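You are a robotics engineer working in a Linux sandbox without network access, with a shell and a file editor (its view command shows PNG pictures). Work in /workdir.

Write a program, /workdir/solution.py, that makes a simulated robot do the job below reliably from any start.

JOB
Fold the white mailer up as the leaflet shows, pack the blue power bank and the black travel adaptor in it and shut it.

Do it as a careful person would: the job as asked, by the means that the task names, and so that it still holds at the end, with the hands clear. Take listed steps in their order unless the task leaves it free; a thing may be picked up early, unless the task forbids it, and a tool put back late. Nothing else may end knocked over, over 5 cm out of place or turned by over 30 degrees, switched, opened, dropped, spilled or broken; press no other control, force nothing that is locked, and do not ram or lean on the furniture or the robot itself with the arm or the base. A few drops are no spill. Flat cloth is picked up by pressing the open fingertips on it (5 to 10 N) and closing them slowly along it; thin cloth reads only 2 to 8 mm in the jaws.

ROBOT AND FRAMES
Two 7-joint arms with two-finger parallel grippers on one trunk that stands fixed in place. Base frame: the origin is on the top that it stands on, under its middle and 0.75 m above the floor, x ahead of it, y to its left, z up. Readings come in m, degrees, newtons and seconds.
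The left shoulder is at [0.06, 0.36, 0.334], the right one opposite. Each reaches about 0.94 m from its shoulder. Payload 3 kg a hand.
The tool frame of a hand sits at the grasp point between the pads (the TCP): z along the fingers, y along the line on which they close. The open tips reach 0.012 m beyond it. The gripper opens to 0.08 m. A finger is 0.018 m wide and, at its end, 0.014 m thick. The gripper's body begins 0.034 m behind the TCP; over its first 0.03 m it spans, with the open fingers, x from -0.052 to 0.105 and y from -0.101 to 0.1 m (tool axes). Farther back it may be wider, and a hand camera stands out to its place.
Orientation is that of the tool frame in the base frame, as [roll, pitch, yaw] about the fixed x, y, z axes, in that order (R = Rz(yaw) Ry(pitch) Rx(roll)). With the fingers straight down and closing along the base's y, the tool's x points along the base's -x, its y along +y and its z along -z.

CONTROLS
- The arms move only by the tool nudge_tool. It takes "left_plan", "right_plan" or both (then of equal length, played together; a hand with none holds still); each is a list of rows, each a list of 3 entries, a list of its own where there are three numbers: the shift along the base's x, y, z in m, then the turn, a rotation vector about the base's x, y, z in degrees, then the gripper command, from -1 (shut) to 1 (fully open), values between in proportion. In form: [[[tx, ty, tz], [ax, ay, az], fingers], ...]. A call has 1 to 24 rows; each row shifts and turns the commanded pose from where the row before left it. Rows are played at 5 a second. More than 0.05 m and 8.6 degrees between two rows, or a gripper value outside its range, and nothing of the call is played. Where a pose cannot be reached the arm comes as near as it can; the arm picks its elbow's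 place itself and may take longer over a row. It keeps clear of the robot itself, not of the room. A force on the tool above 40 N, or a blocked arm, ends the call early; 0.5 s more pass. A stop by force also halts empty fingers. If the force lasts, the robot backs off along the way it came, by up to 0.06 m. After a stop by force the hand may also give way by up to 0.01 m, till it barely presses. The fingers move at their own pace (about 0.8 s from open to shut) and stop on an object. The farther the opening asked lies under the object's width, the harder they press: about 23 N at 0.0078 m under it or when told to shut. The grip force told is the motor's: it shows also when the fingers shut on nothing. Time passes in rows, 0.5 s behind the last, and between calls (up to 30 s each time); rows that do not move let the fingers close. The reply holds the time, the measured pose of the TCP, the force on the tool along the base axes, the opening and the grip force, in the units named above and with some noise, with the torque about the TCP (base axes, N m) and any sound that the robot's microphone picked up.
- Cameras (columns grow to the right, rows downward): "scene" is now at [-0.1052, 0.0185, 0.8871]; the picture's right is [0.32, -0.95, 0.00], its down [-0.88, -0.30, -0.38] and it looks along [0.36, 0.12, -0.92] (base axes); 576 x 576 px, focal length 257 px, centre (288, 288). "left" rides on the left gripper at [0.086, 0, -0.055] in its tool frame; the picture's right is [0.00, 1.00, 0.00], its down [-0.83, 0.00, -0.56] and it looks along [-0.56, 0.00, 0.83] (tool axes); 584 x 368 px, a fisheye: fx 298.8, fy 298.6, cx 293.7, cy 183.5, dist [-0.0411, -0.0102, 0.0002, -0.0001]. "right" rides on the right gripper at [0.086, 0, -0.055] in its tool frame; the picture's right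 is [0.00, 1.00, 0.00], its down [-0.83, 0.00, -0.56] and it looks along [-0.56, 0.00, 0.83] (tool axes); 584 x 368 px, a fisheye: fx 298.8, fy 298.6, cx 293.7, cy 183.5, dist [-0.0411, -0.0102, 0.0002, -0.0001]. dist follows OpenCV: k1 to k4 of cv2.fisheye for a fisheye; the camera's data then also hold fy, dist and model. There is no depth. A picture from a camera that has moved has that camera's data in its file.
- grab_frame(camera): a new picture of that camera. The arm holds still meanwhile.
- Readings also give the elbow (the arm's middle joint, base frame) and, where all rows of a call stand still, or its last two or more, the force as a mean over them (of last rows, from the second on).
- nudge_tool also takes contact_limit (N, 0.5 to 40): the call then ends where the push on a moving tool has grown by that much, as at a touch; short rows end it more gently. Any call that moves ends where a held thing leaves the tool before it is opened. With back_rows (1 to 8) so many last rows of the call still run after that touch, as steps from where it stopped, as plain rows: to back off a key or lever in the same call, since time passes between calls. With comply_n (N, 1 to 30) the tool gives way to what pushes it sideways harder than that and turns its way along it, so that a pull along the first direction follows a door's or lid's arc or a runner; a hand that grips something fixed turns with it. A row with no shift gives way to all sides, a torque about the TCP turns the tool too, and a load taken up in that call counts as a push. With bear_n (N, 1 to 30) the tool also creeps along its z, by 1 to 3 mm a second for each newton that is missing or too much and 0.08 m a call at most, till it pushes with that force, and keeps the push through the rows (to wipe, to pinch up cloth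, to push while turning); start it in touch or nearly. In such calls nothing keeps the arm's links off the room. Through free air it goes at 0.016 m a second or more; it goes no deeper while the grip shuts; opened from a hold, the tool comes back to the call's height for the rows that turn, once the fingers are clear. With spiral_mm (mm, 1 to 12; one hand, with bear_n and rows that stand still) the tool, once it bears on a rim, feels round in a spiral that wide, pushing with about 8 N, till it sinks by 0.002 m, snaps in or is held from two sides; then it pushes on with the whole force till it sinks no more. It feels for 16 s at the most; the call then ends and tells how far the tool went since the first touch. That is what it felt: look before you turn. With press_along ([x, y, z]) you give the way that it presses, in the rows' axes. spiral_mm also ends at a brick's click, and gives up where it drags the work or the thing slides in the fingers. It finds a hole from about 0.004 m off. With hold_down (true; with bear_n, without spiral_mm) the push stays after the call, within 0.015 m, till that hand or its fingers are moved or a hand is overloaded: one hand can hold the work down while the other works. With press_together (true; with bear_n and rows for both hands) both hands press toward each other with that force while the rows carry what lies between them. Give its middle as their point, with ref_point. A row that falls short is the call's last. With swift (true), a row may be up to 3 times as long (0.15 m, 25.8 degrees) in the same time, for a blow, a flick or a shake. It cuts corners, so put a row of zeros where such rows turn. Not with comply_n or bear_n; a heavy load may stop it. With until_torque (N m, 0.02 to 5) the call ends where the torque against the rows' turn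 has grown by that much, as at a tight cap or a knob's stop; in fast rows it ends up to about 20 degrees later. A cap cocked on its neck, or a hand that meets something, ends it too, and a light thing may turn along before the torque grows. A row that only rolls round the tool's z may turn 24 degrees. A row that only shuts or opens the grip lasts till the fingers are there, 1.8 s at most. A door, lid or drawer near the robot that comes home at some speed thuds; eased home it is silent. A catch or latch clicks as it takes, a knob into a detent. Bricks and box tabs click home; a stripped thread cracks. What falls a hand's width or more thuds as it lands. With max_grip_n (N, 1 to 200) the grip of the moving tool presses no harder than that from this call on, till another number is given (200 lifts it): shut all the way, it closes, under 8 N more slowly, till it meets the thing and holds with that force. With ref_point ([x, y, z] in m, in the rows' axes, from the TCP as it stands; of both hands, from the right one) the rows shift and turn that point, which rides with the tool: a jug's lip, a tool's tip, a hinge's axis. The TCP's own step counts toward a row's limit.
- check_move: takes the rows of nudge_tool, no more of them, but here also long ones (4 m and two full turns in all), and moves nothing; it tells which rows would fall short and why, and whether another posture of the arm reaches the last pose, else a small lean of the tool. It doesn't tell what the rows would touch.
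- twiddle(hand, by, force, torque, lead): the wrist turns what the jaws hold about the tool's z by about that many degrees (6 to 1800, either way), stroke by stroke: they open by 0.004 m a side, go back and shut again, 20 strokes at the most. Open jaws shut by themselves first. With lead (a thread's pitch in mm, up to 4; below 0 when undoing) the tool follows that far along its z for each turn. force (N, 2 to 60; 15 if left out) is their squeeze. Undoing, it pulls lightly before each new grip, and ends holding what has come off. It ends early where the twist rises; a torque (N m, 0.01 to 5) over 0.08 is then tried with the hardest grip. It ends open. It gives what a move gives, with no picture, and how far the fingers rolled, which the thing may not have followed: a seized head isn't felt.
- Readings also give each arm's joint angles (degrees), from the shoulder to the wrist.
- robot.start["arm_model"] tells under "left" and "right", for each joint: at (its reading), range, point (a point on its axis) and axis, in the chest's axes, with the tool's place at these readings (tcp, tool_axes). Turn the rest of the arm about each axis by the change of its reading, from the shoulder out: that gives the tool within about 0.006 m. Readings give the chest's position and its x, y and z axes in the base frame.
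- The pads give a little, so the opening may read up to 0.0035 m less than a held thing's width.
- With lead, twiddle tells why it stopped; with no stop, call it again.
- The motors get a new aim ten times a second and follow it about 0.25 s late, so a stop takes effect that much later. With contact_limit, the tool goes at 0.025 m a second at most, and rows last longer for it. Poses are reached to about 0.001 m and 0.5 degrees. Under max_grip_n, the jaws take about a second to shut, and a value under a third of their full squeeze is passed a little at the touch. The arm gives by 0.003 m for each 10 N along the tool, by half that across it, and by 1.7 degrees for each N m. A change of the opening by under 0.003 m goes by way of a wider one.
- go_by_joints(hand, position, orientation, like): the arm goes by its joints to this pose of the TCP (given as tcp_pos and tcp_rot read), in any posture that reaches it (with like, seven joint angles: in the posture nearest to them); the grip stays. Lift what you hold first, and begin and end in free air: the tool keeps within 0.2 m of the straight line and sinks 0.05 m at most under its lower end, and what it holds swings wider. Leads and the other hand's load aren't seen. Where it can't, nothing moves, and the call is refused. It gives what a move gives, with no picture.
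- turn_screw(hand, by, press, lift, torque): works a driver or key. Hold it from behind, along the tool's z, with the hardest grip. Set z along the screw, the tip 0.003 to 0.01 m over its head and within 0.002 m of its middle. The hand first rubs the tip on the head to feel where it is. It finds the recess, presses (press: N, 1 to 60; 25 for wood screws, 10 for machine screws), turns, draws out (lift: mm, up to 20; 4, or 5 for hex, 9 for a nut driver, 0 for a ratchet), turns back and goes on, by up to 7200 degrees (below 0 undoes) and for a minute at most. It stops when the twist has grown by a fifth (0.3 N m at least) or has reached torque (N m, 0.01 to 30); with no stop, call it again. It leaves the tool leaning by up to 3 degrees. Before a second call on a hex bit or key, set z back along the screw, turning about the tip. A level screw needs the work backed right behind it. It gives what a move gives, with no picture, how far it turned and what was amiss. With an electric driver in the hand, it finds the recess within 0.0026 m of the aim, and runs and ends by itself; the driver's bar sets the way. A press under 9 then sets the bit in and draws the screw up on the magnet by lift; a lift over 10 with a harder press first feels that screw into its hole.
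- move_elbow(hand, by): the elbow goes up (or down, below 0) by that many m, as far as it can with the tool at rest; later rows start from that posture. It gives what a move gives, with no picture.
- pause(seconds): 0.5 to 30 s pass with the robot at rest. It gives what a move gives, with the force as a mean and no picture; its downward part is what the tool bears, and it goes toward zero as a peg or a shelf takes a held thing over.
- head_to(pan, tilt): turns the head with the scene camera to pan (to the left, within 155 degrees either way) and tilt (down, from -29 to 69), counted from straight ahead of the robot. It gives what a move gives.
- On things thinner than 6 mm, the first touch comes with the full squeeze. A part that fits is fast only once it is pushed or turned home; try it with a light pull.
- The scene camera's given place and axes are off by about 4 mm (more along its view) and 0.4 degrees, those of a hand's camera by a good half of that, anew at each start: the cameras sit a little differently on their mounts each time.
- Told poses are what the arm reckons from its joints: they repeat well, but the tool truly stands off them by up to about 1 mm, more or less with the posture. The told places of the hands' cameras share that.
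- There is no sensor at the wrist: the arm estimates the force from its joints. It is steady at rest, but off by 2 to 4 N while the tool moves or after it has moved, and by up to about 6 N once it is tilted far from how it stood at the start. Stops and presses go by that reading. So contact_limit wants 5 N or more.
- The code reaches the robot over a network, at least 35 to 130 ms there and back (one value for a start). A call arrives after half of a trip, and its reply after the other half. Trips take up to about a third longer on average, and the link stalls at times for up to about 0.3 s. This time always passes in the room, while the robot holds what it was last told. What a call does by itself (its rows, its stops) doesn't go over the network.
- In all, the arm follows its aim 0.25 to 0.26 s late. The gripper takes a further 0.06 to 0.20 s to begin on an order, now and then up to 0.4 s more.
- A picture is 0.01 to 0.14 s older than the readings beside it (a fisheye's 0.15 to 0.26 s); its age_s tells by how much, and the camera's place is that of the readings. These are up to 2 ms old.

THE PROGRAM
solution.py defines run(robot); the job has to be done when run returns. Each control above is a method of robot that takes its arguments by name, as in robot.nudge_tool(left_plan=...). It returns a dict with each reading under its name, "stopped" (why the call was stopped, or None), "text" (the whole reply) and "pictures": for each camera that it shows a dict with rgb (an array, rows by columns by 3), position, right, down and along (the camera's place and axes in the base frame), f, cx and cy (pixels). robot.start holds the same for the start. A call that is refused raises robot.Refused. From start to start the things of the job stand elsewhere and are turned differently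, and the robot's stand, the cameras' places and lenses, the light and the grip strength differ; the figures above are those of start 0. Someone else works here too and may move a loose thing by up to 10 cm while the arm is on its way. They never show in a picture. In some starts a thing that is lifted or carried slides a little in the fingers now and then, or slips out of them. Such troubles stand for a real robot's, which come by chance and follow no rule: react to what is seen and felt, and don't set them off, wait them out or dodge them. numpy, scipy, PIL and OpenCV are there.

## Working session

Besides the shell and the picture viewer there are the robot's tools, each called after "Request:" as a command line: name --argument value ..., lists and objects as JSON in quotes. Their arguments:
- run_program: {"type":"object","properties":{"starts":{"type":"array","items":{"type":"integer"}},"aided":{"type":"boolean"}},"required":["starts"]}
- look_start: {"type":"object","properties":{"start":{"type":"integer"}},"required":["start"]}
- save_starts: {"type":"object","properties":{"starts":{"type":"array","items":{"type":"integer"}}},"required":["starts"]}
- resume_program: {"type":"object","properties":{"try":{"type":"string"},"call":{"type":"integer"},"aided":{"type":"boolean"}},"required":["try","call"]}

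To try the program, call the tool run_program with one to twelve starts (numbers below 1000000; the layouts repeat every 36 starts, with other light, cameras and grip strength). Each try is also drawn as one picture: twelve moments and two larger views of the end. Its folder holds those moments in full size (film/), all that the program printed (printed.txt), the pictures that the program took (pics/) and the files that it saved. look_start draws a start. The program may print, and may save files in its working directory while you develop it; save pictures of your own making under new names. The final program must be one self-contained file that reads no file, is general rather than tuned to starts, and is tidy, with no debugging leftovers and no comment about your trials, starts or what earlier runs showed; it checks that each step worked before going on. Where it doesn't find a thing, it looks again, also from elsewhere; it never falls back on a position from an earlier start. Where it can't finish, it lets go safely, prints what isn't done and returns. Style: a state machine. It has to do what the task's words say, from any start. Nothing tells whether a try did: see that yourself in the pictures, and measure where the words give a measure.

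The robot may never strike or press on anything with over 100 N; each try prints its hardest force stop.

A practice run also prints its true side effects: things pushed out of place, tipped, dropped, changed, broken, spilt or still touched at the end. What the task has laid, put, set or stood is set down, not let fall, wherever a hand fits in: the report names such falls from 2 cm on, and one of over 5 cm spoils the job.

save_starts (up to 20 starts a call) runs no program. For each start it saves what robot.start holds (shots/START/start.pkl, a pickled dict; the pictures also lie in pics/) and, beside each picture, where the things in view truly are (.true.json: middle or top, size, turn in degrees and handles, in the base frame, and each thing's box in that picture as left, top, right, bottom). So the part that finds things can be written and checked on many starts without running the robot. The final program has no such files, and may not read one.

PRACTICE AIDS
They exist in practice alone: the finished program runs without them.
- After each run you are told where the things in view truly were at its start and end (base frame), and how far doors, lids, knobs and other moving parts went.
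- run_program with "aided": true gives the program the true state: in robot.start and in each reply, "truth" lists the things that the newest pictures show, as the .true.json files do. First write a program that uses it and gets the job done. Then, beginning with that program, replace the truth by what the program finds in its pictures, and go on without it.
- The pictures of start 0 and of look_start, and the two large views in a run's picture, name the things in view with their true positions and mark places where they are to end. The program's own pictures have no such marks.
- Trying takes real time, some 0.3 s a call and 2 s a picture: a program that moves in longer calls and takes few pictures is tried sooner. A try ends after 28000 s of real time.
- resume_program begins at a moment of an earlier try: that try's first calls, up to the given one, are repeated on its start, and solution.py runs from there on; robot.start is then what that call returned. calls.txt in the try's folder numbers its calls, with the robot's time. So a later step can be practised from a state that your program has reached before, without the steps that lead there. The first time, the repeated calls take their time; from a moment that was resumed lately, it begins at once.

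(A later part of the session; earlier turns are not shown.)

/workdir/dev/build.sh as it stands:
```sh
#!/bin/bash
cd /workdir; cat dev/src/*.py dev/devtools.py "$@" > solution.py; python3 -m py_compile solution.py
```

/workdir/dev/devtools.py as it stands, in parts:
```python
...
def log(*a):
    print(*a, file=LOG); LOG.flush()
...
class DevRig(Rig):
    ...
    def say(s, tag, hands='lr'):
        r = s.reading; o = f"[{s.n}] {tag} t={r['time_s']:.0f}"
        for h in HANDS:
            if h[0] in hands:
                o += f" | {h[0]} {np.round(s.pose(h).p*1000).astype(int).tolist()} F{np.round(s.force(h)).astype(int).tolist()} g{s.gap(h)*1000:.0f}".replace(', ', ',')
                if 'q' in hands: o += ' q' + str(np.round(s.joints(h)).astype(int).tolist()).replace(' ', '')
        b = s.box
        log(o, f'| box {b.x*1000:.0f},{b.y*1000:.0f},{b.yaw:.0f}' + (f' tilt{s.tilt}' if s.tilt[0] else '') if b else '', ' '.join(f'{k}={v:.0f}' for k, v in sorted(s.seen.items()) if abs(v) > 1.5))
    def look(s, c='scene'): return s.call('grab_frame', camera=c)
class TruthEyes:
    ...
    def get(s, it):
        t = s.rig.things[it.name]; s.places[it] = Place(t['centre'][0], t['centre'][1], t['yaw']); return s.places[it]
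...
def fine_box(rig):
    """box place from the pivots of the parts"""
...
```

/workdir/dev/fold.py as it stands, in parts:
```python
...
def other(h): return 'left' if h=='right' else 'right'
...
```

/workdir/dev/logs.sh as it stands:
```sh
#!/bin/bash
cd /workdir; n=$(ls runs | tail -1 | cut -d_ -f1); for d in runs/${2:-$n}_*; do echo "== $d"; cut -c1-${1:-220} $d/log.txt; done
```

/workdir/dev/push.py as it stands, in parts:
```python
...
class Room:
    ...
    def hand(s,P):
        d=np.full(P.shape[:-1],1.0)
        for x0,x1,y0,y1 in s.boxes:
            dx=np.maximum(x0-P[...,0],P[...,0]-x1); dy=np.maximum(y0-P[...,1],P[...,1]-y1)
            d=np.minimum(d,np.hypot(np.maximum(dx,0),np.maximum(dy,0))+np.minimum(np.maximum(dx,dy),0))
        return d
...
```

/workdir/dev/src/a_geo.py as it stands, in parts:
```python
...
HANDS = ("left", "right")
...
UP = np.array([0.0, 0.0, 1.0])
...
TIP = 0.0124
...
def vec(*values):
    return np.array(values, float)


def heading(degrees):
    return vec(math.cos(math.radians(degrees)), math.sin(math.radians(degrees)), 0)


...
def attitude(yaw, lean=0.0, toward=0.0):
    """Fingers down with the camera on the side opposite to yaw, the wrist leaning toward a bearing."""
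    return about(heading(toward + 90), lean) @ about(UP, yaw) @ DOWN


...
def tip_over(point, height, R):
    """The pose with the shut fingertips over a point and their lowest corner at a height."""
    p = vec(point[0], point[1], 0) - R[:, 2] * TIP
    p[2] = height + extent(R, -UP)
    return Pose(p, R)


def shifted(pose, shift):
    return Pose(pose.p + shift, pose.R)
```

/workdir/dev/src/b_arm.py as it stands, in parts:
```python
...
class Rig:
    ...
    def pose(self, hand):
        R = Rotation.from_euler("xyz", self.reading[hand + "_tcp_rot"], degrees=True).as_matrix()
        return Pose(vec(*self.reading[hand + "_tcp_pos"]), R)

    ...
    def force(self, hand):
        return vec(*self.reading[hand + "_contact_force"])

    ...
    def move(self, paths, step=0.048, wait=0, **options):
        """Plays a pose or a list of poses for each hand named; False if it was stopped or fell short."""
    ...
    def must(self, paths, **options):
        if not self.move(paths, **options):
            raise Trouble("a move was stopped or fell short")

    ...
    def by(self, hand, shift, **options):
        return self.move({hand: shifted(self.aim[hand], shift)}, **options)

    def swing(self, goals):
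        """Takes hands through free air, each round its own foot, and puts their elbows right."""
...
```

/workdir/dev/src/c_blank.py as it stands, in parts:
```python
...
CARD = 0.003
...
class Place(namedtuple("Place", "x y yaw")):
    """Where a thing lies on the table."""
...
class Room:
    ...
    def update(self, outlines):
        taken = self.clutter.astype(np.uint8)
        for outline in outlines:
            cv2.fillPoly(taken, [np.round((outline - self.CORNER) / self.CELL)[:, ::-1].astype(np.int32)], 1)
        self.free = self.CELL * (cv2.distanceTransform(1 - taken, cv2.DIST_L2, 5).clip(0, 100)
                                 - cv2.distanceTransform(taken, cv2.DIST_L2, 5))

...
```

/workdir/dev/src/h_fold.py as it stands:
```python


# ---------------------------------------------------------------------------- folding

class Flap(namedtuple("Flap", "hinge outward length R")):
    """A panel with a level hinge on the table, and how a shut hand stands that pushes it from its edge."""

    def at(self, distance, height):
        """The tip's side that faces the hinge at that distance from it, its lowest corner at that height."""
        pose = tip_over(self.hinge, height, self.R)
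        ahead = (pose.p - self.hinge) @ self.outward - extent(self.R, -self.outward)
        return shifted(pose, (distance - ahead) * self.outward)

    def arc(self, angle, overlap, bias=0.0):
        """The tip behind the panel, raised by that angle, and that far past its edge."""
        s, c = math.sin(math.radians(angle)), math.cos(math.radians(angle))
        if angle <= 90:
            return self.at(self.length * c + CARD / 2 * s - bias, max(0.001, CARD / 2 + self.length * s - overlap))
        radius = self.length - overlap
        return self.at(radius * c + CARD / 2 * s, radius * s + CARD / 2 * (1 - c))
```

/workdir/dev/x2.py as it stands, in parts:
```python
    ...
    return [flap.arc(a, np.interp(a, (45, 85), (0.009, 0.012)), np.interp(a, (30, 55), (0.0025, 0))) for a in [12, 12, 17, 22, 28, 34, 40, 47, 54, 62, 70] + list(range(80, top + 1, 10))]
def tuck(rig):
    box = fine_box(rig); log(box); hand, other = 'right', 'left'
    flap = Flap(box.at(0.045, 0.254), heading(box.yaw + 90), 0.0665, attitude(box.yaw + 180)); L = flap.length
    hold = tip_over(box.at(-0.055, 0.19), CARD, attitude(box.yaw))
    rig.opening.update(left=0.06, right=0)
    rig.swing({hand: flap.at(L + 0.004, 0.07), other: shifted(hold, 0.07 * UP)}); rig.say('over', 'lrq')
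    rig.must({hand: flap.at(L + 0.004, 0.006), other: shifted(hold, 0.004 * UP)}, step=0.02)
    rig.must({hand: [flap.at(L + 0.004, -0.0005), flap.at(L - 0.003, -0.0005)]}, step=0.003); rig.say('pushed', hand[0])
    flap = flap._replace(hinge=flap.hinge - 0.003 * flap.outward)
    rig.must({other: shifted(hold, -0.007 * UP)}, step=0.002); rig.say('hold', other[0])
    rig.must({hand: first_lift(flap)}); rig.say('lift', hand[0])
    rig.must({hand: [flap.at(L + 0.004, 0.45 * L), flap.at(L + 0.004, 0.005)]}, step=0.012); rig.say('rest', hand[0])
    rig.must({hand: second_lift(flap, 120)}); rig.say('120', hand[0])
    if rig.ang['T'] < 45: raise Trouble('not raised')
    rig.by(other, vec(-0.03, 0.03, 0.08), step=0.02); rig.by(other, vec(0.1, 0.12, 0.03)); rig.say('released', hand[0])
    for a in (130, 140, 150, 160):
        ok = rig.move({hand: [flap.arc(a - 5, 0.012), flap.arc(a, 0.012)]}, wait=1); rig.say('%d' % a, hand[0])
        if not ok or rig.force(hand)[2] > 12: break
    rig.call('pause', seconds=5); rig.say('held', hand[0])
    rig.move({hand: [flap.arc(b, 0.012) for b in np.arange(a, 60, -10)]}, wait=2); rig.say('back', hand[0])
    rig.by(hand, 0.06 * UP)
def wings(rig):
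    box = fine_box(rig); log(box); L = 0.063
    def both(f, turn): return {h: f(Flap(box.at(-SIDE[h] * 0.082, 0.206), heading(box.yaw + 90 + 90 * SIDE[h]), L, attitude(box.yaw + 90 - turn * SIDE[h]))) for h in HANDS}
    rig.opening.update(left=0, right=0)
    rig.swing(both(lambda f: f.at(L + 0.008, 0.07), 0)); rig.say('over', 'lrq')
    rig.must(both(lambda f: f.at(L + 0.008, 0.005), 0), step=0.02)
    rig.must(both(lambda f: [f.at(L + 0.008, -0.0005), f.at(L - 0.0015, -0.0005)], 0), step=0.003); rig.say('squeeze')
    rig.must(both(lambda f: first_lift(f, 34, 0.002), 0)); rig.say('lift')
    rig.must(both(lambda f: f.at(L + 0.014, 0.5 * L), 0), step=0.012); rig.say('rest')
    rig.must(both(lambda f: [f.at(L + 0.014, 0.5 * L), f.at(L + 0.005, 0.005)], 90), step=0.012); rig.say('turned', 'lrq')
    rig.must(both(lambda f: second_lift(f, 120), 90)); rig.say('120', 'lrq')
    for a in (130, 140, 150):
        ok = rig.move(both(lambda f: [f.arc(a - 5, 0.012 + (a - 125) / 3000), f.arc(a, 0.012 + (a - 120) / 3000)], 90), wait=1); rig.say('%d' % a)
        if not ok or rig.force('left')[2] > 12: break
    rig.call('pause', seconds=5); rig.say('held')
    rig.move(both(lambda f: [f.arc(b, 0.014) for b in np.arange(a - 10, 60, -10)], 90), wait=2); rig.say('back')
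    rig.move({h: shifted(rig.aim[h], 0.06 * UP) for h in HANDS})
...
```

```bash
cd /workdir; dev/logs.sh 220
```

```text
== runs/026_start9
Place(x=np.float64(0.06028079785992224), y=np.float64(0.0008940681492077295), yaw=-91.122450832563)
[2] over t=92 | l [251,51,85] F[1,2,0] g60 q[62,4,-4,163,1,14,-33] | r [398,-51,83] F[3,0,1] g0 q[44,14,-2,145,2,21,-48] | box 61,1,-91 
[4] pushed t=96 | r [391,-52,12] F[4,0,2] g0 | box 58,2,-91 
[5] hold t=98 | l [252,51,15] F[-5,5,22] g60 | box 58,2,-91 
[6] lift t=100 | r [379,-53,49] F[9,-1,1] g0 | box 58,3,-92 T=34
[7] rest t=102 | r [395,-52,17] F[1,0,0] g0 | box 58,3,-92 T=11
   [8] nudge_tool stopped in row 14 (left hand): the force on the tool passed its limit at 49 N (the readings are from after the 
Traceback (most recent call last):
  File "solution.py", line 749, in run
    try: experiment(robot)
         ~~~~~~~~~~^^^^^^^
  File "solution.py", line 811, in experiment
    tuck(rig)
    ~~~~^^^^^
  File "solution.py", line 783, in tuck
    rig.must({hand: second_lift(flap, 120)}); rig.say('120', hand[0])
    ~~~~~~~~^^^^^^^^^^^^^^^^^^^^^^^^^^^^^^^^
  File "solution.py", line 243, in must
    raise Trouble("a move was stopped or fell short")
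<run_path>.Trouble: a move was stopped or fell short
```

```bash
cd /workdir/dev; cat > x3.py <<'E'
def first_lift(flap, top=34, bias=0.003):
    L = flap.length
    return [flap.at(L * math.cos(math.radians(a)) - bias, L * math.sin(math.radians(a)) - 0.0005) for a in np.linspace(0, top, 11)]
def experiment(robot):
    rig = DevRig(robot); rig.look()
    box = fine_box(rig); log(box); hand, other = 'right', 'left'
    flap = Flap(box.at(0.045, 0.254), heading(box.yaw + 90), 0.0665, attitude(box.yaw + 180)); L = flap.length
    hold = tip_over(box.at(-0.05, 0.19), CARD, attitude(box.yaw))
    rig.opening.update(left=0.06, right=0)
    rig.swing({hand: flap.at(L + 0.004, 0.07), other: shifted(hold, 0.07 * UP)}); rig.say('over', 'lrq')
    rig.must({hand: flap.at(L + 0.004, 0.006), other: shifted(hold, 0.004 * UP)}, step=0.02)
    rig.must({hand: [flap.at(L + 0.004, -0.0005), flap.at(L - 0.003, -0.0005)]}, step=0.003); rig.say('pushed', hand[0])
    flap = flap._replace(hinge=flap.hinge - 0.003 * flap.outward)
    rig.must({other: shifted(hold, -0.008 * UP)}, step=0.002); rig.say('hold', other[0])
    rig.must({hand: first_lift(flap, 48)}); rig.say('lift', hand[0])
    rig.must({hand: [flap.arc(48, 0.002, -0.005), flap.at(L + 0.008, 0.6 * L)]}, step=0.012); rig.say('rest', hand[0])
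    for R in (flap.R,):
      for lap in (0.002, 0.006, 0.010, 0.015, 0.019):
        a = math.radians(rig.ang['T']); t = rig.things['white mailer tuck flap']
        box = fine_box(rig)
        f = Flap(box.at(0.045, 0.254), heading(box.yaw + 90), L, R)
        d0, z0 = L * math.cos(a), L * math.sin(a)
        rig.must({hand: [f.at(L + 0.008, z0 - lap), f.at(d0 + 0.007, z0 - lap)]}, step=0.012); F0 = rig.force(hand) @ f.outward
        o = []
        for d in np.arange(0.0055, -0.004, -0.0015):
            rig.must({hand: f.at(d0 + d, z0 - lap)}); F = rig.force(hand) @ f.outward - F0
            o.append((round(((rig.pose(hand).p - f.at(d0, z0 - lap).p) @ f.outward) * 1000, 1), round(F, 1), rig.ang['T']))
            if F > 5: break
        log(lap, round(z0, 4), rig.pose(hand).p[2] - TIP, str(o).replace('np.float64', '').replace('(', '').replace(')', ''))
        rig.must({hand: f.at(L + 0.008, z0 - lap)})
    log({n: (t['pivot'], t.get('handles')) for n, t in rig.things.items() if 'pivot' in t})
E
cd ..; dev/build.sh dev/x3.py
```

```text
(no output)
```

Request:
resume_program --try "022_start9" --call 49 --aided true

```text
start 9: the program ran to its end; ended at 137 s after 49 calls; force stops 0; side effects: post box lid is still touched; picture: runs/027_start9/film.png
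truly, at the start (base frame, m): white mailer middle [0.078, 0.155, 0.002], turned -91.0 degrees; blue power bank middle [0.261, 0.551, 0.011], turned 72.0 degrees; white mailer inside top [0.082, 0.155, 0.003], turned -91.0 degrees; black travel adaptor middle [0.256, -0.165, 0.013], turned 87.0 degrees; yellow long-sleeved t-shirt middle [0.565, 0.044, 0.024], its own corners (two of the hem, then the upper outer ends) [[0.627, 0.084, 0.009], [0.631, 0.043, 0.006], [0.601, -0.035, 0.008], [0.488, 0.052, 0.006]], the middle of its top edge [0.589, -0.039, 0.006], 18% lying open; red t-shirt middle [0.552, 0.34, 0.023], its own corners (two of the hem, then the upper outer ends) [[0.636, 0.308, 0.007], [0.553, 0.295, 0.026], [0.521, 0.387, 0.006], [0.629, 0.224, 0.006]], the middle of its top edge [0.461, 0.346, 0.008], 25% lying open; laundry tray middle [0.56, 0.19, 0.02], turned -90.0 degrees; white mailer tuck flap middle [0.365, 0.149, 0.002], turned to -0.0 degrees (shut 90.0, open 0.0); mailer leaflet middle [0.591, 0.748, 0.133], turned -91.0 degrees; white mailer left lid wing middle [0.275, 0.26, 0.002], turned to 0.0 degrees (shut 90.0, open 0.0); white mailer right lid wing middle [0.27, 0.041, 0.002], turned to 0.0 degrees (shut 90.0, open 0.0); white mailer lid middle [0.272, 0.151, 0.002], turned to -0.0 degrees (shut 90.0, open 0.0); white mailer left back ear middle [0.177, 0.271, 0.002], turned to 0.0 degrees (shut 90.0, open 0.0); white mailer left inner wall middle [0.082, 0.364, 0.002], turned to 0.0 degrees (shut 90.0, open 0.0); white mailer right back ear middle [0.171, 0.035, 0.002], turned to 0.0 degrees (shut 90.0, open 0.0)
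truly, at the end (base frame, m): white mailer middle [0.058, 0.002, 0.002], turned -92.0 degrees; blue power bank middle [0.261, 0.551, 0.011], turned 72.0 degrees; black travel adaptor middle [0.181, 0.719, 0.013], turned -18.0 degrees; white mailer lid middle [0.252, -0.003, 0.001], turned to 0.0 degrees (shut 90.0, open 0.0); white mailer left lid wing middle [0.255, 0.106, 0.002], turned to 0.4 degrees (shut 90.0, open 0.0); white mailer tuck flap middle [0.343, -0.006, 0.013], turned to 21.0 degrees (shut 90.0, open 0.0); white mailer back wall middle [0.156, -0.001, 0.002], turned to -0.1 degrees (shut 90.0, open 0.0); white mailer left back ear middle [0.157, 0.117, 0.002], turned to 0.2 degrees (shut 90.0, open 0.0); white mailer right lid wing middle [0.249, -0.113, 0.002], turned to 0.1 degrees (shut 90.0, open 0.0); yellow long-sleeved t-shirt middle [0.565, 0.044, 0.024], its own corners (two of the hem, then the upper outer ends) [[0.627, 0.084, 0.009], [0.631, 0.043, 0.006], [0.601, -0.035, 0.008], [0.488, 0.052, 0.006]], the middle of its top edge [0.589, -0.039, 0.006], 18% lying open; white mailer right back ear middle [0.151, -0.118, 0.002], turned to 0.0 degrees (shut 90.0, open 0.0); white mailer left outer wall middle [0.061, 0.132, 0.002], turned to 0.0 degrees (shut 90.0, open 0.0); white mailer left wall top middle [0.062, 0.172, 0.002], turned to 0.0 degrees (shut 90.0, open 0.0); white mailer left inner wall middle [0.063, 0.211, 0.002], turned to -0.0 degrees (shut 90.0, open 0.0); white mailer right outer wall middle [0.054, -0.128, 0.002], turned to -0.0 degrees (shut 90.0, open 0.0); white mailer right wall top middle [0.053, -0.168, 0.002], turned to -0.0 degrees (shut 90.0, open 0.0)
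truly, parts that move: white mailer tuck flap turns from 90 (shut) to 0 (open) degrees: -0 at the start, -0 to 48.2 on the way, 21 at the end; white mailer left lid wing turns from 90 (shut) to 0 (open) degrees: 0 at the start, 0 to 0.4 on the way, 0.4 at the end; white mailer right lid wing turns from 90 (shut) to 0 (open) degrees: 0 at the start, 0 to 0.1 on the way, 0.1 at the end; white mailer lid turns from 90 (shut) to 0 (open) degrees: -0 at the start, -0 to -0 on the way, 0 at the end; white mailer left back ear turns from 90 (shut) to 0 (open) degrees: 0 at the start, 0 to 0.2 on the way, 0.2 at the end; white mailer left inner wall turns from 90 (shut) to 0 (open) degrees: 0 at the start, 0 to 0 on the way, -0 at the end; white mailer right back ear turns from 90 (shut) to 0 (open) degrees: 0 at the start, 0 to 0 on the way, 0 at the end; white mailer back wall turns from 90 (shut) to 0 (open) degrees: -0 at the start, -0.1 to -0 on the way, -0.1 at the end
```

```bash
cd /workdir; dev/logs.sh 420
```

```text
== runs/027_start9
Place(x=np.float64(0.06028079785992224), y=np.float64(0.0008940681492077295), yaw=-91.122450832563)
[2] over t=93 | l [252,47,85] F[0,0,-1] g60 q[62,4,-4,162,2,14,-34] | r [398,-52,82] F[3,1,0] g0 q[45,14,-2,145,1,21,-48] | box 61,1,-91 
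[4] pushed t=96 | r [391,-52,12] F[2,0,0] g0 | box 58,2,-91 
[5] hold t=98 | l [251,47,15] F[-5,5,25] g60 | box 58,2,-91 
[6] lift t=101 | r [368,-52,63] F[7,-2,1] g0 | box 58,2,-91 T=48
[7] rest t=102 | r [399,-52,52] F[0,1,0] g0 | box 58,2,-91 T=19
0.002 0.0221 0.020900000000000002 [5.6, -0.7, 19.4, 4.2, -0.4, 19.4, 2.4, -0.8, 19.4, 1.2, -0.9, 19.4, -0.8, 1.5, 19.6, -1.3, 2.6, 20.0, -2.1, 4.7, 20.1]
0.006 0.0226 0.017599999999999998 [4.7, 0.4, 19.9, 3.6, 0.4, 19.9, 1.6, 0.5, 19.9, 0.2, 0.6, 19.9, -0.9, 2.4, 20.2, -1.5, 5.2, 20.9]
0.01 0.0232 0.014300000000000002 [5.0, 0.2, 20.4, 2.8, 0.8, 20.4, 1.9, 0.6, 20.4, 0.2, -0.0, 20.4, -0.7, 1.9, 20.6, -1.5, 4.4, 21.3, -2.3, 6.4, 21.6]
0.015 0.0238 0.010300000000000002 [4.9, 0.2, 21.0, 3.8, 0.5, 21.0, 2.1, 0.6, 21.0, 0.4, 0.0, 21.0, -0.6, 1.6, 21.1, -1.1, 4.6, 20.8, -1.6, 6.6, 22.1]
0.019 0.0238 0.006799999999999999 [5.2, -1.6, 21.0, 3.4, -2.0, 21.0, 2.2, -2.1, 21.0, 1.7, 2.2, 22.0, 1.2, 5.4, 22.6]
{'white mailer right lid wing': ([0.248, -0.085, 0.002], [[0.26, -0.141, 0.002]]), 'white mailer left lid wing': ([0.253, 0.079, 0.001], [[0.268, 0.134, 0.002]]), 'white mailer left back ear': ([0.159, 0.089, 0.002], [[0.154, 0.139, 0.002]]), 'white mailer right back ear': ([0.154, -0.091, 0.002], [[0.147, -0.14, 0.002]]), 'white mailer tuck flap': ([0.312, -0.005, 0.001], [[0.366, -0.006, 0.022]]), 'white mailer lid
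```

```bash
cd /workdir/dev; python3 - <<'E'
p='src/h_fold.py'; s=open(p).read()
i=s.index('    def arc(')
s=s[:i]+'''    def arc(self, angle, overlap, squeeze=0.0):
        """The tip behind the panel at that angle, that far past its edge, and pressed that far toward the hinge."""
        s, c = math.sin(math.radians(angle)), math.cos(math.radians(angle))
        radius = self.length - squeeze - overlap * (angle > 90)
        return self.at(radius * c + CARD / 2 * s, radius * s + CARD / 2 * (1 - c) - overlap * (angle <= 90))
'''
open(p,'w').write(s)
p='x2.py'; s=open(p).read()
i=s.index('def tuck')
s='''def first_lift(flap, top=45, bias=0.003):
    return [flap.arc(a, 0.0005, bias) for a in np.linspace(0, top, 10)]
def second_lift(flap, top, bias=0.002):
    return [flap.arc(a, 0.011, bias) for a in [16, 16, 22, 28, 34, 40, 47, 54, 62, 70] + list(range(80, top + 1, 10))]
'''+s[i:]
s=s.replace("[flap.at(L + 0.004, 0.45 * L), flap.at(L + 0.004, 0.005)]","[flap.arc(45, 0.001, -0.005), flap.at(L + 0.004, 0.55 * L), flap.arc(16, 0.011, -0.006)]")
s=s.replace("first_lift(f, 34, 0.002)","first_lift(f, 45, 0.002)").replace("f.at(L + 0.014, 0.5 * L), 0)","[f.arc(45, 0.001, -0.005), f.at(L + 0.01, 0.55 * L)], 0)").replace("[f.at(L + 0.014, 0.5 * L), f.at(L + 0.005, 0.005)]","[f.at(L + 0.01, 0.55 * L), f.arc(16, 0.011, -0.007)]").replace("second_lift(f, 120)","second_lift(f, 120, 0.0015)").replace("0.012","0.013").replace("step=0.013","step=0.012").replace("box.at(-0.055, 0.19)","box.at(-0.05, 0.19)")
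open(p,'w').write(s)
E
cd ..; dev/build.sh dev/x2.py
```

```text
(no output)
```

Request:
resume_program --try "022_start9" --call 49 --aided true

```text
start 9: the program ran to its end; ended at 106 s after 8 calls; force stops 1, the hardest at 48 N; side effects: none; picture: runs/028_start9/film.png
truly, at the start (base frame, m): white mailer middle [0.078, 0.155, 0.002], turned -91.0 degrees; blue power bank middle [0.261, 0.551, 0.011], turned 72.0 degrees; white mailer inside top [0.082, 0.155, 0.003], turned -91.0 degrees; black travel adaptor middle [0.256, -0.165, 0.013], turned 87.0 degrees; yellow long-sleeved t-shirt middle [0.565, 0.044, 0.024], its own corners (two of the hem, then the upper outer ends) [[0.627, 0.084, 0.009], [0.631, 0.043, 0.006], [0.601, -0.035, 0.008], [0.488, 0.052, 0.006]], the middle of its top edge [0.589, -0.039, 0.006], 18% lying open; red t-shirt middle [0.552, 0.34, 0.023], its own corners (two of the hem, then the upper outer ends) [[0.636, 0.308, 0.007], [0.553, 0.295, 0.026], [0.521, 0.387, 0.006], [0.629, 0.224, 0.006]], the middle of its top edge [0.461, 0.346, 0.008], 25% lying open; laundry tray middle [0.56, 0.19, 0.02], turned -90.0 degrees; white mailer tuck flap middle [0.365, 0.149, 0.002], turned to -0.0 degrees (shut 90.0, open 0.0); mailer leaflet middle [0.591, 0.748, 0.133], turned -91.0 degrees; white mailer left lid wing middle [0.275, 0.26, 0.002], turned to 0.0 degrees (shut 90.0, open 0.0); white mailer right lid wing middle [0.27, 0.041, 0.002], turned to 0.0 degrees (shut 90.0, open 0.0); white mailer lid middle [0.272, 0.151, 0.002], turned to -0.0 degrees (shut 90.0, open 0.0); white mailer left back ear middle [0.177, 0.271, 0.002], turned to 0.0 degrees (shut 90.0, open 0.0); white mailer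 left inner wall middle [0.082, 0.364, 0.002], turned to 0.0 degrees (shut 90.0, open 0.0); white mailer right back ear middle [0.171, 0.035, 0.002], turned to 0.0 degrees (shut 90.0, open 0.0)
truly, at the end (base frame, m): white mailer middle [0.033, 0.038, 0.002], turned -100.0 degrees; blue power bank middle [0.261, 0.551, 0.011], turned 72.0 degrees; white mailer inside top [0.037, 0.037, 0.003], turned -100.0 degrees; black travel adaptor middle [0.181, 0.719, 0.013], turned -18.0 degrees; white mailer lid middle [0.225, 0.005, 0.002], turned to -0.1 degrees (shut 90.0, open 0.0); white mailer left lid wing middle [0.243, 0.112, 0.002], turned to 1.0 degrees (shut 90.0, open 0.0); white mailer tuck flap middle [0.313, -0.011, 0.016], turned to 25.3 degrees (shut 90.0, open 0.0); white mailer back wall middle [0.13, 0.021, 0.002], turned to -0.1 degrees (shut 90.0, open 0.0); white mailer left back ear middle [0.148, 0.137, 0.002], turned to 1.3 degrees (shut 90.0, open 0.0); white mailer right lid wing middle [0.206, -0.103, 0.002], turned to 0.1 degrees (shut 90.0, open 0.0); white mailer right back ear middle [0.108, -0.095, 0.002], turned to 0.0 degrees (shut 90.0, open 0.0); white mailer left outer wall middle [0.055, 0.166, 0.002], turned to 0.3 degrees (shut 90.0, open 0.0); white mailer left wall top middle [0.062, 0.205, 0.002], turned to 0.2 degrees (shut 90.0, open 0.0); yellow long-sleeved t-shirt middle [0.565, 0.044, 0.024], its own corners (two of the hem, then the upper outer ends) [[0.627, 0.084, 0.009], [0.631, 0.043, 0.006], [0.601, -0.035, 0.008], [0.488, 0.052, 0.006]], the middle of its top edge [0.589, -0.039, 0.006], 18% lying open; white mailer left inner wall middle [0.069, 0.244, 0.003], turned to 0.1 degrees (shut 90.0, open 0.0); white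 mailer right outer wall middle [0.011, -0.09, 0.002], turned to -0.0 degrees (shut 90.0, open 0.0)
truly, parts that move: white mailer tuck flap turns from 90 (shut) to 0 (open) degrees: -0 at the start, -0 to 43.1 on the way, 25.3 at the end; white mailer left lid wing turns from 90 (shut) to 0 (open) degrees: 0 at the start, 0 to 1 on the way, 1 at the end; white mailer right lid wing turns from 90 (shut) to 0 (open) degrees: 0 at the start, 0 to 0.1 on the way, 0.1 at the end; white mailer lid turns from 90 (shut) to 0 (open) degrees: -0 at the start, -0.1 to -0 on the way, -0.1 at the end; white mailer left back ear turns from 90 (shut) to 0 (open) degrees: 0 at the start, 0 to 1.3 on the way, 1.3 at the end; white mailer left inner wall turns from 90 (shut) to 0 (open) degrees: 0 at the start, 0 to 0.1 on the way, 0.1 at the end; white mailer right back ear turns from 90 (shut) to 0 (open) degrees: 0 at the start, 0 to 0 on the way, 0 at the end; white mailer back wall turns from 90 (shut) to 0 (open) degrees: -0 at the start, -0.1 to -0 on the way, -0.1 at the end
```

```bash
cd /workdir; dev/logs.sh 220
```

```text
== runs/028_start9
Place(x=np.float64(0.06028079785992224), y=np.float64(0.0008940681492077295), yaw=-91.122450832563)
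[2] over t=92 | l [250,47,85] F[0,2,0] g60 q[63,4,-4,162,0,14,-32] | r [399,-51,82] F[2,0,1] g0 q[45,14,-2,145,1,21,-47] | box 61,1,-91 
[4] pushed t=97 | r [391,-52,12] F[2,0,0] g0 | box 58,2,-91 
[5] hold t=99 | l [251,46,15] F[-3,7,23] g60 | box 58,2,-91 
[6] lift t=101 | r [373,-52,58] F[8,-3,2] g0 | box 58,2,-91 T=43
[7] rest t=103 | r [394,-51,22] F[1,0,2] g0 | box 58,2,-91 T=16
   [8] nudge_tool stopped in row 13 (left hand): the force on the tool passed its limit at 48 N (the readings are from after the 
Traceback (most recent call last):
  File "solution.py", line 747, in run
    try: experiment(robot)
         ~~~~~~~~~~^^^^^^^
  File "solution.py", line 808, in experiment
    tuck(rig)
    ~~~~^^^^^
  File "solution.py", line 780, in tuck
    rig.must({hand: second_lift(flap, 120)}); rig.say('120', hand[0])
    ~~~~~~~~^^^^^^^^^^^^^^^^^^^^^^^^^^^^^^^^
  File "solution.py", line 243, in must
    raise Trouble("a move was stopped or fell short")
<run_path>.Trouble: a move was stopped or fell short
```

```bash
cd /workdir/dev; cat > x3.py <<'E'
def experiment(robot):
    rig = DevRig(robot); hand = 'right'
    box = Place(0.06028, 0.00089, -91.12)
    flap = Flap(box.at(0.045, 0.251), heading(box.yaw + 90), 0.0665, attitude(box.yaw + 180)); L = flap.length
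    rig.aim['left'] = shifted(rig.aim['left'], -0.007 * UP); rig.opening['left'] = 0.06; rig.say('start')
    for a in [16, 22, 28, 34, 40, 47, 54, 62, 70, 80]:
        ok = rig.move({hand: flap.arc(a, 0.011, 0.002)}); rig.say(f'{a} {rig.aim[hand].p}')
        if not ok: break
        if a in (47, 62): rig.look('left')
E
cd ..; dev/build.sh dev/x3.py; cat runs/028_start9/calls.txt | tail -12
```

```text
46 85.2 s nudge_tool
47 86.3 s nudge_tool
48 89.3 s nudge_tool
49 89.4 s grab_frame
50 89.5 s grab_frame
51 92.3 s nudge_tool
52 95.2 s nudge_tool
53 97.0 s nudge_tool
54 98.7 s nudge_tool
55 101.3 s nudge_tool
56 103.1 s nudge_tool
57 106.2 s nudge_tool
```

Request:
resume_program --try "028_start9" --call 56 --aided true

```text
start 9: the program ran to its end; ended at 111 s after 12 calls; force stops 0; side effects: post box lid is still touched; post box flap is still touched; picture: runs/029_start9/film.png
truly, at the start (base frame, m): white mailer middle [0.078, 0.155, 0.002], turned -91.0 degrees; blue power bank middle [0.261, 0.551, 0.011], turned 72.0 degrees; white mailer inside top [0.082, 0.155, 0.003], turned -91.0 degrees; black travel adaptor middle [0.256, -0.165, 0.013], turned 87.0 degrees; yellow long-sleeved t-shirt middle [0.565, 0.044, 0.024], its own corners (two of the hem, then the upper outer ends) [[0.627, 0.084, 0.009], [0.631, 0.043, 0.006], [0.601, -0.035, 0.008], [0.488, 0.052, 0.006]], the middle of its top edge [0.589, -0.039, 0.006], 18% lying open; red t-shirt middle [0.552, 0.34, 0.023], its own corners (two of the hem, then the upper outer ends) [[0.636, 0.308, 0.007], [0.553, 0.295, 0.026], [0.521, 0.387, 0.006], [0.629, 0.224, 0.006]], the middle of its top edge [0.461, 0.346, 0.008], 25% lying open; laundry tray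 middle [0.56, 0.19, 0.02], turned -90.0 degrees; white mailer tuck flap middle [0.365, 0.149, 0.002], turned to -0.0 degrees (shut 90.0, open 0.0); mailer leaflet middle [0.591, 0.748, 0.133], turned -91.0 degrees; white mailer left lid wing middle [0.275, 0.26, 0.002], turned to 0.0 degrees (shut 90.0, open 0.0); white mailer right lid wing middle [0.27, 0.041, 0.002], turned to 0.0 degrees (shut 90.0, open 0.0); white mailer lid middle [0.272, 0.151, 0.002], turned to -0.0 degrees (shut 90.0, open 0.0); white mailer left back ear middle [0.177, 0.271, 0.002], turned to 0.0 degrees (shut 90.0, open 0.0); white mailer left inner wall middle [0.082, 0.364, 0.002], turned to 0.0 degrees (shut 90.0, open 0.0); white mailer right back ear middle [0.171, 0.035, 0.002], turned to 0.0 degrees (shut 90.0, open 0.0)
truly, at the end (base frame, m): white mailer middle [0.051, 0.013, 0.007], turned -95.0 degrees; blue power bank middle [0.261, 0.551, 0.011], turned 72.0 degrees; white mailer inside top [0.055, 0.013, 0.008], turned -95.0 degrees; black travel adaptor middle [0.181, 0.719, 0.013], turned -18.0 degrees; white mailer lid middle [0.244, -0.005, 0.006], turned to 0.7 degrees (shut 90.0, open 0.0); white mailer tuck flap middle [0.322, -0.01, 0.034], turned to 57.0 degrees (shut 90.0, open 0.0); white mailer left lid wing middle [0.254, 0.104, 0.002], turned to 2.7 degrees (shut 90.0, open 0.0); white mailer back wall middle [0.148, 0.004, 0.006], turned to -0.2 degrees (shut 90.0, open 0.0); white mailer left back ear middle [0.158, 0.121, 0.002], turned to 3.3 degrees (shut 90.0, open 0.0); white mailer right lid wing middle [0.235, -0.113, 0.012], turned to 0.1 degrees (shut 90.0, open 0.0); white mailer right back ear middle [0.136, -0.113, 0.013], turned to 0.0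 degrees (shut 90.0, open 0.0); white mailer left outer wall middle [0.062, 0.142, 0.002], turned to 2.9 degrees (shut 90.0, open 0.0); white mailer left wall top middle [0.066, 0.182, 0.002], turned to 0.1 degrees (shut 90.0, open 0.0); yellow long-sleeved t-shirt middle [0.565, 0.044, 0.024], its own corners (two of the hem, then the upper outer ends) [[0.627, 0.084, 0.009], [0.631, 0.043, 0.006], [0.601, -0.035, 0.008], [0.488, 0.052, 0.006]], the middle of its top edge [0.589, -0.039, 0.006], 18% lying open; white mailer left inner wall middle [0.07, 0.221, 0.002], turned to 0.0 degrees (shut 90.0, open 0.0); white mailer right outer wall middle [0.039, -0.116, 0.014], turned to -0.1 degrees (shut 90.0, open 0.0)
truly, parts that move: white mailer tuck flap turns from 90 (shut) to 0 (open) degrees: -0 at the start, -0 to 57 on the way, 57 at the end; white mailer left lid wing turns from 90 (shut) to 0 (open) degrees: 0 at the start, 0 to 2.7 on the way, 2.7 at the end; white mailer right lid wing turns from 90 (shut) to 0 (open) degrees: 0 at the start, 0 to 0.1 on the way, 0.1 at the end; white mailer lid turns from 90 (shut) to 0 (open) degrees: -0 at the start, -0 to 0.7 on the way, 0.7 at the end; white mailer left back ear turns from 90 (shut) to 0 (open) degrees: 0 at the start, 0 to 3.3 on the way, 3.3 at the end; white mailer left inner wall turns from 90 (shut) to 0 (open) degrees: 0 at the start, 0 to 0 on the way, 0 at the end; white mailer right back ear turns from 90 (shut) to 0 (open) degrees: 0 at the start, 0 to 0 on the way, 0 at the end; white mailer back wall turns from 90 (shut) to 0 (open) degrees: -0 at the start, -0.2 to -0 on the way, -0.2 at the end
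```

```bash
cd /workdir; dev/logs.sh 220
```

```text
== runs/029_start9
[0] start t=103 | l [250,46,15] F[-2,5,23] g60 | r [394,-51,22] F[1,0,2] g0 | box 58,2,-91 T=16
[1] 16 [ 0.3873 -0.0505  0.0192] t=104 | l [250,45,15] F[-2,5,23] g60 | r [388,-50,19] F[3,0,0] g0 | box 58,2,-91 T=16
[2] 22 [ 0.3852 -0.0505  0.0257] t=105 | l [250,45,15] F[-2,5,23] g60 | r [386,-50,25] F[3,1,1] g0 | box 58,2,-91 T=21
[3] 28 [ 0.3825 -0.0504  0.0319] t=105 | l [250,45,15] F[-2,5,23] g60 | r [383,-50,31] F[4,1,0] g0 | box 58,2,-91 T=27
[4] 34 [ 0.3792 -0.0504  0.0377] t=106 | l [250,45,15] F[-2,6,22] g60 | r [380,-50,38] F[4,2,-1] g0 | box 58,2,-91 T=33
[5] 40 [ 0.3752 -0.0503  0.0432] t=107 | l [250,45,15] F[-3,6,23] g60 | r [376,-50,42] F[5,1,-1] g0 | box 58,2,-92 T=38
[6] 47 [ 0.3699 -0.0502  0.049 ] t=108 | l [250,45,15] F[-2,5,23] g60 | r [371,-50,49] F[4,1,-1] g0 | box 58,2,-92 T=45
[8] 54 [ 0.364  -0.0501  0.0542] t=109 | l [250,45,15] F[-2,5,22] g60 | r [365,-50,54] F[5,2,-1] g0 | box 58,2,-92 T=52
[9] 62 [ 0.3564 -0.0499  0.0591] t=109 | l [250,44,15] F[-5,3,22] g60 | r [359,-52,57] F[10,-2,-6] g0 | box 56,4,-92 T=56
[11] 70 [ 0.3483 -0.0497  0.063 ] t=110 | l [248,44,16] F[-9,4,24] g59 | r [353,-53,60] F[18,-6,-5] g0 | box 54,7,-94 tilt(1, 0.004) T=56 lbe=2
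[12] 80 [ 0.3375 -0.0495  0.0662] t=111 | l [245,45,18] F[-20,4,29] g59 | r [345,-54,65] F[26,-11,-6] g0 | box 51,13,-95 tilt(3, 0.007) T=57 lbe=3 lo=3 lw=3
```

```bash
cd /workdir/dev; python3 - <<'E'
p='x2.py'; s=open(p).read()
s=s.replace("box.at(-0.05, 0.19)","box.at(-0.055, 0.13)").replace("left=0.06","left=0.04").replace("rig.must({hand: second_lift(flap, 120)}); rig.say('120', hand[0])","rig.must({hand: second_lift(flap, 100)}); rig.say('100', hand[0])")
s=s.replace("rig.by(other, vec(-0.03, 0.03, 0.08), step=0.02); rig.by(other, vec(0.1, 0.12, 0.03))","rig.by(other, vec(0, 0.01, 0.05), step=0.02); rig.by(other, vec(0.12, 0.12, 0.05))").replace("for a in (130, 140, 150, 160):","for a in (110, 120, 130, 140, 150, 160):")
open(p,'w').write(s)
E
cd ..; dev/build.sh dev/x2.py
```

```text
(no output)
```

Request:
resume_program --try "022_start9" --call 49 --aided true

```text
start 9: the program ran to its end; ended at 128 s after 21 calls; force stops 0; side effects: none; picture: runs/030_start9/film.png
truly, at the start (base frame, m): white mailer middle [0.078, 0.155, 0.002], turned -91.0 degrees; blue power bank middle [0.261, 0.551, 0.011], turned 72.0 degrees; white mailer inside top [0.082, 0.155, 0.003], turned -91.0 degrees; black travel adaptor middle [0.256, -0.165, 0.013], turned 87.0 degrees; yellow long-sleeved t-shirt middle [0.565, 0.044, 0.024], its own corners (two of the hem, then the upper outer ends) [[0.627, 0.084, 0.009], [0.631, 0.043, 0.006], [0.601, -0.035, 0.008], [0.488, 0.052, 0.006]], the middle of its top edge [0.589, -0.039, 0.006], 18% lying open; red t-shirt middle [0.552, 0.34, 0.023], its own corners (two of the hem, then the upper outer ends) [[0.636, 0.308, 0.007], [0.553, 0.295, 0.026], [0.521, 0.387, 0.006], [0.629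, 0.224, 0.006]], the middle of its top edge [0.461, 0.346, 0.008], 25% lying open; laundry tray middle [0.56, 0.19, 0.02], turned -90.0 degrees; white mailer tuck flap middle [0.365, 0.149, 0.002], turned to -0.0 degrees (shut 90.0, open 0.0); mailer leaflet middle [0.591, 0.748, 0.133], turned -91.0 degrees; white mailer left lid wing middle [0.275, 0.26, 0.002], turned to 0.0 degrees (shut 90.0, open 0.0); white mailer right lid wing middle [0.27, 0.041, 0.002], turned to 0.0 degrees (shut 90.0, open 0.0); white mailer lid middle [0.272, 0.151, 0.002], turned to -0.0 degrees (shut 90.0, open 0.0); white mailer left back ear middle [0.177, 0.271, 0.002], turned to 0.0 degrees (shut 90.0, open 0.0); white mailer left inner wall middle [0.082, 0.364, 0.002], turned to 0.0 degrees (shut 90.0, open 0.0); white mailer right back ear middle [0.171, 0.035, 0.002], turned to 0.0 degrees (shut 90.0, open 0.0)
truly, at the end (base frame, m): white mailer middle [-0.03, 0.021, 0.002], turned -95.0 degrees; blue power bank middle [0.261, 0.551, 0.011], turned 72.0 degrees; black travel adaptor middle [0.181, 0.719, 0.013], turned -18.0 degrees; folded teal t-shirt middle [0.305, -0.398, 0.031], turned -89.0 degrees; red t-shirt middle [0.552, 0.34, 0.023], its own corners (two of the hem, then the upper outer ends) [[0.636, 0.308, 0.007], [0.553, 0.295, 0.025], [0.521, 0.387, 0.006], [0.629, 0.224, 0.006]], the middle of its top edge [0.461, 0.346, 0.008], 25% lying open; folded teal t-shirt middle [0.313, -0.393, 0.01], turned -91.0 degrees; laundry tray middle [0.56, 0.19, 0.02], turned -90.0 degrees; yellow long-sleeved t-shirt middle [0.565, 0.044, 0.024], its own corners (two of the hem, then the upper outer ends) [[0.627, 0.084, 0.009], [0.631, 0.043, 0.006], [0.601, -0.035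, 0.008], [0.488, 0.052, 0.006]], the middle of its top edge [0.589, -0.039, 0.006], 18% lying open; white mailer left lid wing middle [0.174, 0.112, 0.002], turned to 0.3 degrees (shut 90.0, open 0.0)
truly, parts that move: white mailer tuck flap turns from 90 (shut) to 0 (open) degrees: -0 at the start, -0 to 97.2 on the way, 31.2 at the end; white mailer left lid wing turns from 90 (shut) to 0 (open) degrees: 0 at the start, 0 to 0.3 on the way, 0.3 at the end; white mailer right lid wing turns from 90 (shut) to 0 (open) degrees: 0 at the start, 0 to 0.1 on the way, 0.1 at the end; white mailer lid turns from 90 (shut) to 0 (open) degrees: -0 at the start, -0.6 to 0.4 on the way, -0.3 at the end; white mailer left back ear turns from 90 (shut) to 0 (open) degrees: 0 at the start, 0 to 0.2 on the way, 0.2 at the end; white mailer left inner wall turns from 90 (shut) to 0 (open) degrees: 0 at the start, 0 to 0.1 on the way, 0.1 at the end; white mailer right back ear turns from 90 (shut) to 0 (open) degrees: 0 at the start, 0 to 0 on the way, 0 at the end; white mailer back wall turns from 90 (shut) to 0 (open) degrees: -0 at the start, -0 to -0 on the way, 0 at the end
```

```bash
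cd /workdir; dev/logs.sh 220
```

```text
== runs/030_start9
Place(x=np.float64(0.06028079785992224), y=np.float64(0.0008940681492077295), yaw=-91.122450832563)
[2] over t=93 | l [191,52,85] F[0,1,0] g40 q[67,0,0,168,0,12,-24] | r [398,-51,82] F[3,0,0] g0 q[44,14,-2,145,2,21,-48] | box 61,1,-91 
[4] pushed t=96 | r [391,-52,12] F[2,0,0] g0 | box 58,2,-91 
[5] hold t=98 | l [192,53,15] F[-3,5,23] g40 | box 58,1,-91 
[6] lift t=100 | r [373,-52,58] F[6,-2,0] g0 | box 58,2,-91 T=42
[7] rest t=102 | r [395,-52,22] F[1,0,0] g0 | box 58,2,-91 T=16
[8] 100 t=106 | r [318,-50,68] F[4,1,2] g0 | box 58,2,-92 T=97
[10] released t=108 | r [318,-50,67] F[2,0,0] g0 | box 12,13,-94 T=47
[11] 110 t=109 | r [308,-50,65] F[2,0,0] g0 | box 12,13,-94 T=47
[12] 120 t=110 | r [299,-50,61] F[2,1,2] g0 | box 8,14,-94 T=44
[13] 130 t=112 | r [292,-50,56] F[1,0,1] g0 | box -4,16,-95 T=38
[14] 140 t=113 | r [284,-49,49] F[2,0,2] g0 | box -15,18,-95 T=31
[15] 150 t=115 | r [278,-49,42] F[2,-1,3] g0 | box -25,20,-95 T=24
[16] 160 t=116 | r [275,-49,33] F[2,0,2] g0 | box -31,22,-95 T=16
[17] held t=121 | r [275,-49,33] F[2,0,2] g0 | box -31,22,-95 T=16
[18] back t=124 | r [349,-50,62] F[1,-1,0] g0 | box -30,21,-95 T=31
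[21] look t=128 | box -30,21,-95 
Place(x=-0.03, y=0.021, yaw=-95.0)
Traceback (most recent call last):
  File "solution.py", line 747, in run
    try: experiment(robot)
         ~~~~~~~~~~^^^^^^^
  File "solution.py", line 811, in experiment
    Slider(rig, None).drag([box.at(0, 0.1)], vec(0.12 - box.x, -box.y)); rig.rest(*HANDS); rig.look(); rig.say('dragged', '')
    ~~~~~~~~~~~~~~~~~~~~~~^^^^^^^^^^^^^^^^^^^^^^^^^^^^^^^^^^^^^^^^^^^^^
  File "solution.py", line 623, in drag
    hand, pose = self.drag_pose(spots, shift)
                 ~~~~~~~~~~~~~~^^^^^^^^^^^^^^
  File "solution.py", line 616, in drag_pose
    raise Trouble("no hand reaches the mailer")
<run_path>.Trouble: no hand reaches the mailer
```

```bash
cd /workdir/dev; python3 - <<'E'
p='x2.py'; s=open(p).read()
s=s.replace("box.at(-0.055, 0.13), CARD, attitude(box.yaw))","box.at(-0.068, 0.12), CARD, attitude(box.yaw + 18))").replace("box.at(0.045, 0.254)","box.at(0.04, 0.254)")
s=s.replace("    rig.by(other, vec(0, 0.01, 0.05), step=0.02); rig.by(other, vec(0.12, 0.12, 0.05)); rig.say('released', hand[0])\n","")
s=s.replace("    rig.by(hand, 0.06 * UP)\n","    rig.move({h: shifted(rig.aim[h], 0.08 * UP) for h in HANDS})\n")
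open(p,'w').write(s)
E
cd ..; dev/build.sh dev/x2.py
```

```text
(no output)
```

Request:
resume_program --try "022_start9" --call 49 --aided true

```text
start 9: the program ran to its end; ended at 173 s after 42 calls; force stops 0; side effects: none; picture: runs/031_start9/film.png
truly, at the start (base frame, m): white mailer middle [0.078, 0.155, 0.002], turned -91.0 degrees; blue power bank middle [0.261, 0.551, 0.011], turned 72.0 degrees; white mailer inside top [0.082, 0.155, 0.003], turned -91.0 degrees; black travel adaptor middle [0.256, -0.165, 0.013], turned 87.0 degrees; yellow long-sleeved t-shirt middle [0.565, 0.044, 0.024], its own corners (two of the hem, then the upper outer ends) [[0.627, 0.084, 0.009], [0.631, 0.043, 0.006], [0.601, -0.035, 0.008], [0.488, 0.052, 0.006]], the middle of its top edge [0.589, -0.039, 0.006], 18% lying open; red t-shirt middle [0.552, 0.34, 0.023], its own corners (two of the hem, then the upper outer ends) [[0.636, 0.308, 0.007], [0.553, 0.295, 0.026], [0.521, 0.387, 0.006], [0.629, 0.224, 0.006]], the middle of its top edge [0.461, 0.346, 0.008], 25% lying open; laundry tray middle [0.56, 0.19, 0.02], turned -90.0 degrees; white mailer tuck flap middle [0.365, 0.149, 0.002], turned to -0.0 degrees (shut 90.0, open 0.0); mailer leaflet middle [0.591, 0.748, 0.133], turned -91.0 degrees; white mailer left lid wing middle [0.275, 0.26, 0.002], turned to 0.0 degrees (shut 90.0, open 0.0); white mailer right lid wing middle [0.27, 0.041, 0.002], turned to 0.0 degrees (shut 90.0, open 0.0); white mailer lid middle [0.272, 0.151, 0.002], turned to -0.0 degrees (shut 90.0, open 0.0); white mailer left back ear middle [0.177, 0.271, 0.002], turned to 0.0 degrees (shut 90.0, open 0.0); white mailer left inner wall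 middle [0.082, 0.364, 0.002], turned to 0.0 degrees (shut 90.0, open 0.0); white mailer right back ear middle [0.171, 0.035, 0.002], turned to 0.0 degrees (shut 90.0, open 0.0)
truly, at the end (base frame, m): white mailer middle [0.122, -0.003, 0.002], turned -91.0 degrees; blue power bank middle [0.261, 0.551, 0.011], turned 72.0 degrees; white mailer inside top [0.126, -0.003, 0.003], turned -91.0 degrees; black travel adaptor middle [0.181, 0.719, 0.013], turned -18.0 degrees; folded teal t-shirt middle [0.305, -0.398, 0.031], turned -89.0 degrees; red t-shirt middle [0.552, 0.34, 0.023], its own corners (two of the hem, then the upper outer ends) [[0.636, 0.308, 0.007], [0.553, 0.295, 0.025], [0.521, 0.387, 0.006], [0.629, 0.224, 0.006]], the middle of its top edge [0.461, 0.346, 0.008], 25% lying open; folded teal t-shirt middle [0.313, -0.393, 0.01], turned -91.0 degrees; laundry tray middle [0.56, 0.19, 0.02], turned -90.0 degrees; white mailer right lid wing middle [0.315, -0.089, 0.029], turned to 88.6 degrees (shut 90.0, open 0.0); white mailer left lid wing middle [0.318, 0.077, 0.029], turned to 87.1 degrees (shut 90.0, open 0.0); white mailer right back ear middle [0.217, -0.122, 0.002], turned to 0.1 degrees (shut 90.0, open 0.0); white mailer left back ear middle [0.221, 0.113, 0.002], turned to 0.3 degrees (shut 90.0, open 0.0); yellow long-sleeved t-shirt middle [0.565, 0.044, 0.024], its own corners (two of the hem, then the upper outer ends) [[0.627, 0.084, 0.009], [0.631, 0.043, 0.006], [0.601, -0.035, 0.008], [0.488, 0.052, 0.006]], the middle of its top edge [0.589, -0.039, 0.006], 18% lying open; white mailer left inner wall middle [0.126, 0.206, 0.002], turned to -0.0 degrees (shut 90.0, open 0.0); white mailer tuck flap middle [0.374, -0.007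, 0.035], turned to 93.0 degrees (shut 90.0, open 0.0); white mailer right inner wall middle [0.118, -0.212, 0.002], turned to -0.0 degrees (shut 90.0, open 0.0)
truly, parts that move: white mailer tuck flap turns from 90 (shut) to 0 (open) degrees: -0 at the start, -0 to 158.4 on the way, 93 at the end; white mailer left lid wing turns from 90 (shut) to 0 (open) degrees: 0 at the start, 0 to 148.8 on the way, 87.1 at the end; white mailer right lid wing turns from 90 (shut) to 0 (open) degrees: 0 at the start, 0 to 151.5 on the way, 88.6 at the end; white mailer lid turns from 90 (shut) to 0 (open) degrees: -0 at the start, -0 to 0.1 on the way, 0 at the end; white mailer left back ear turns from 90 (shut) to 0 (open) degrees: 0 at the start, 0 to 0.3 on the way, 0.3 at the end; white mailer left inner wall turns from 90 (shut) to 0 (open) degrees: 0 at the start, 0 to 0 on the way, -0 at the end; white mailer right back ear turns from 90 (shut) to 0 (open) degrees: 0 at the start, 0 to 0.1 on the way, 0.1 at the end; white mailer back wall turns from 90 (shut) to 0 (open) degrees: -0 at the start, -0 to -0 on the way, -0 at the end
```

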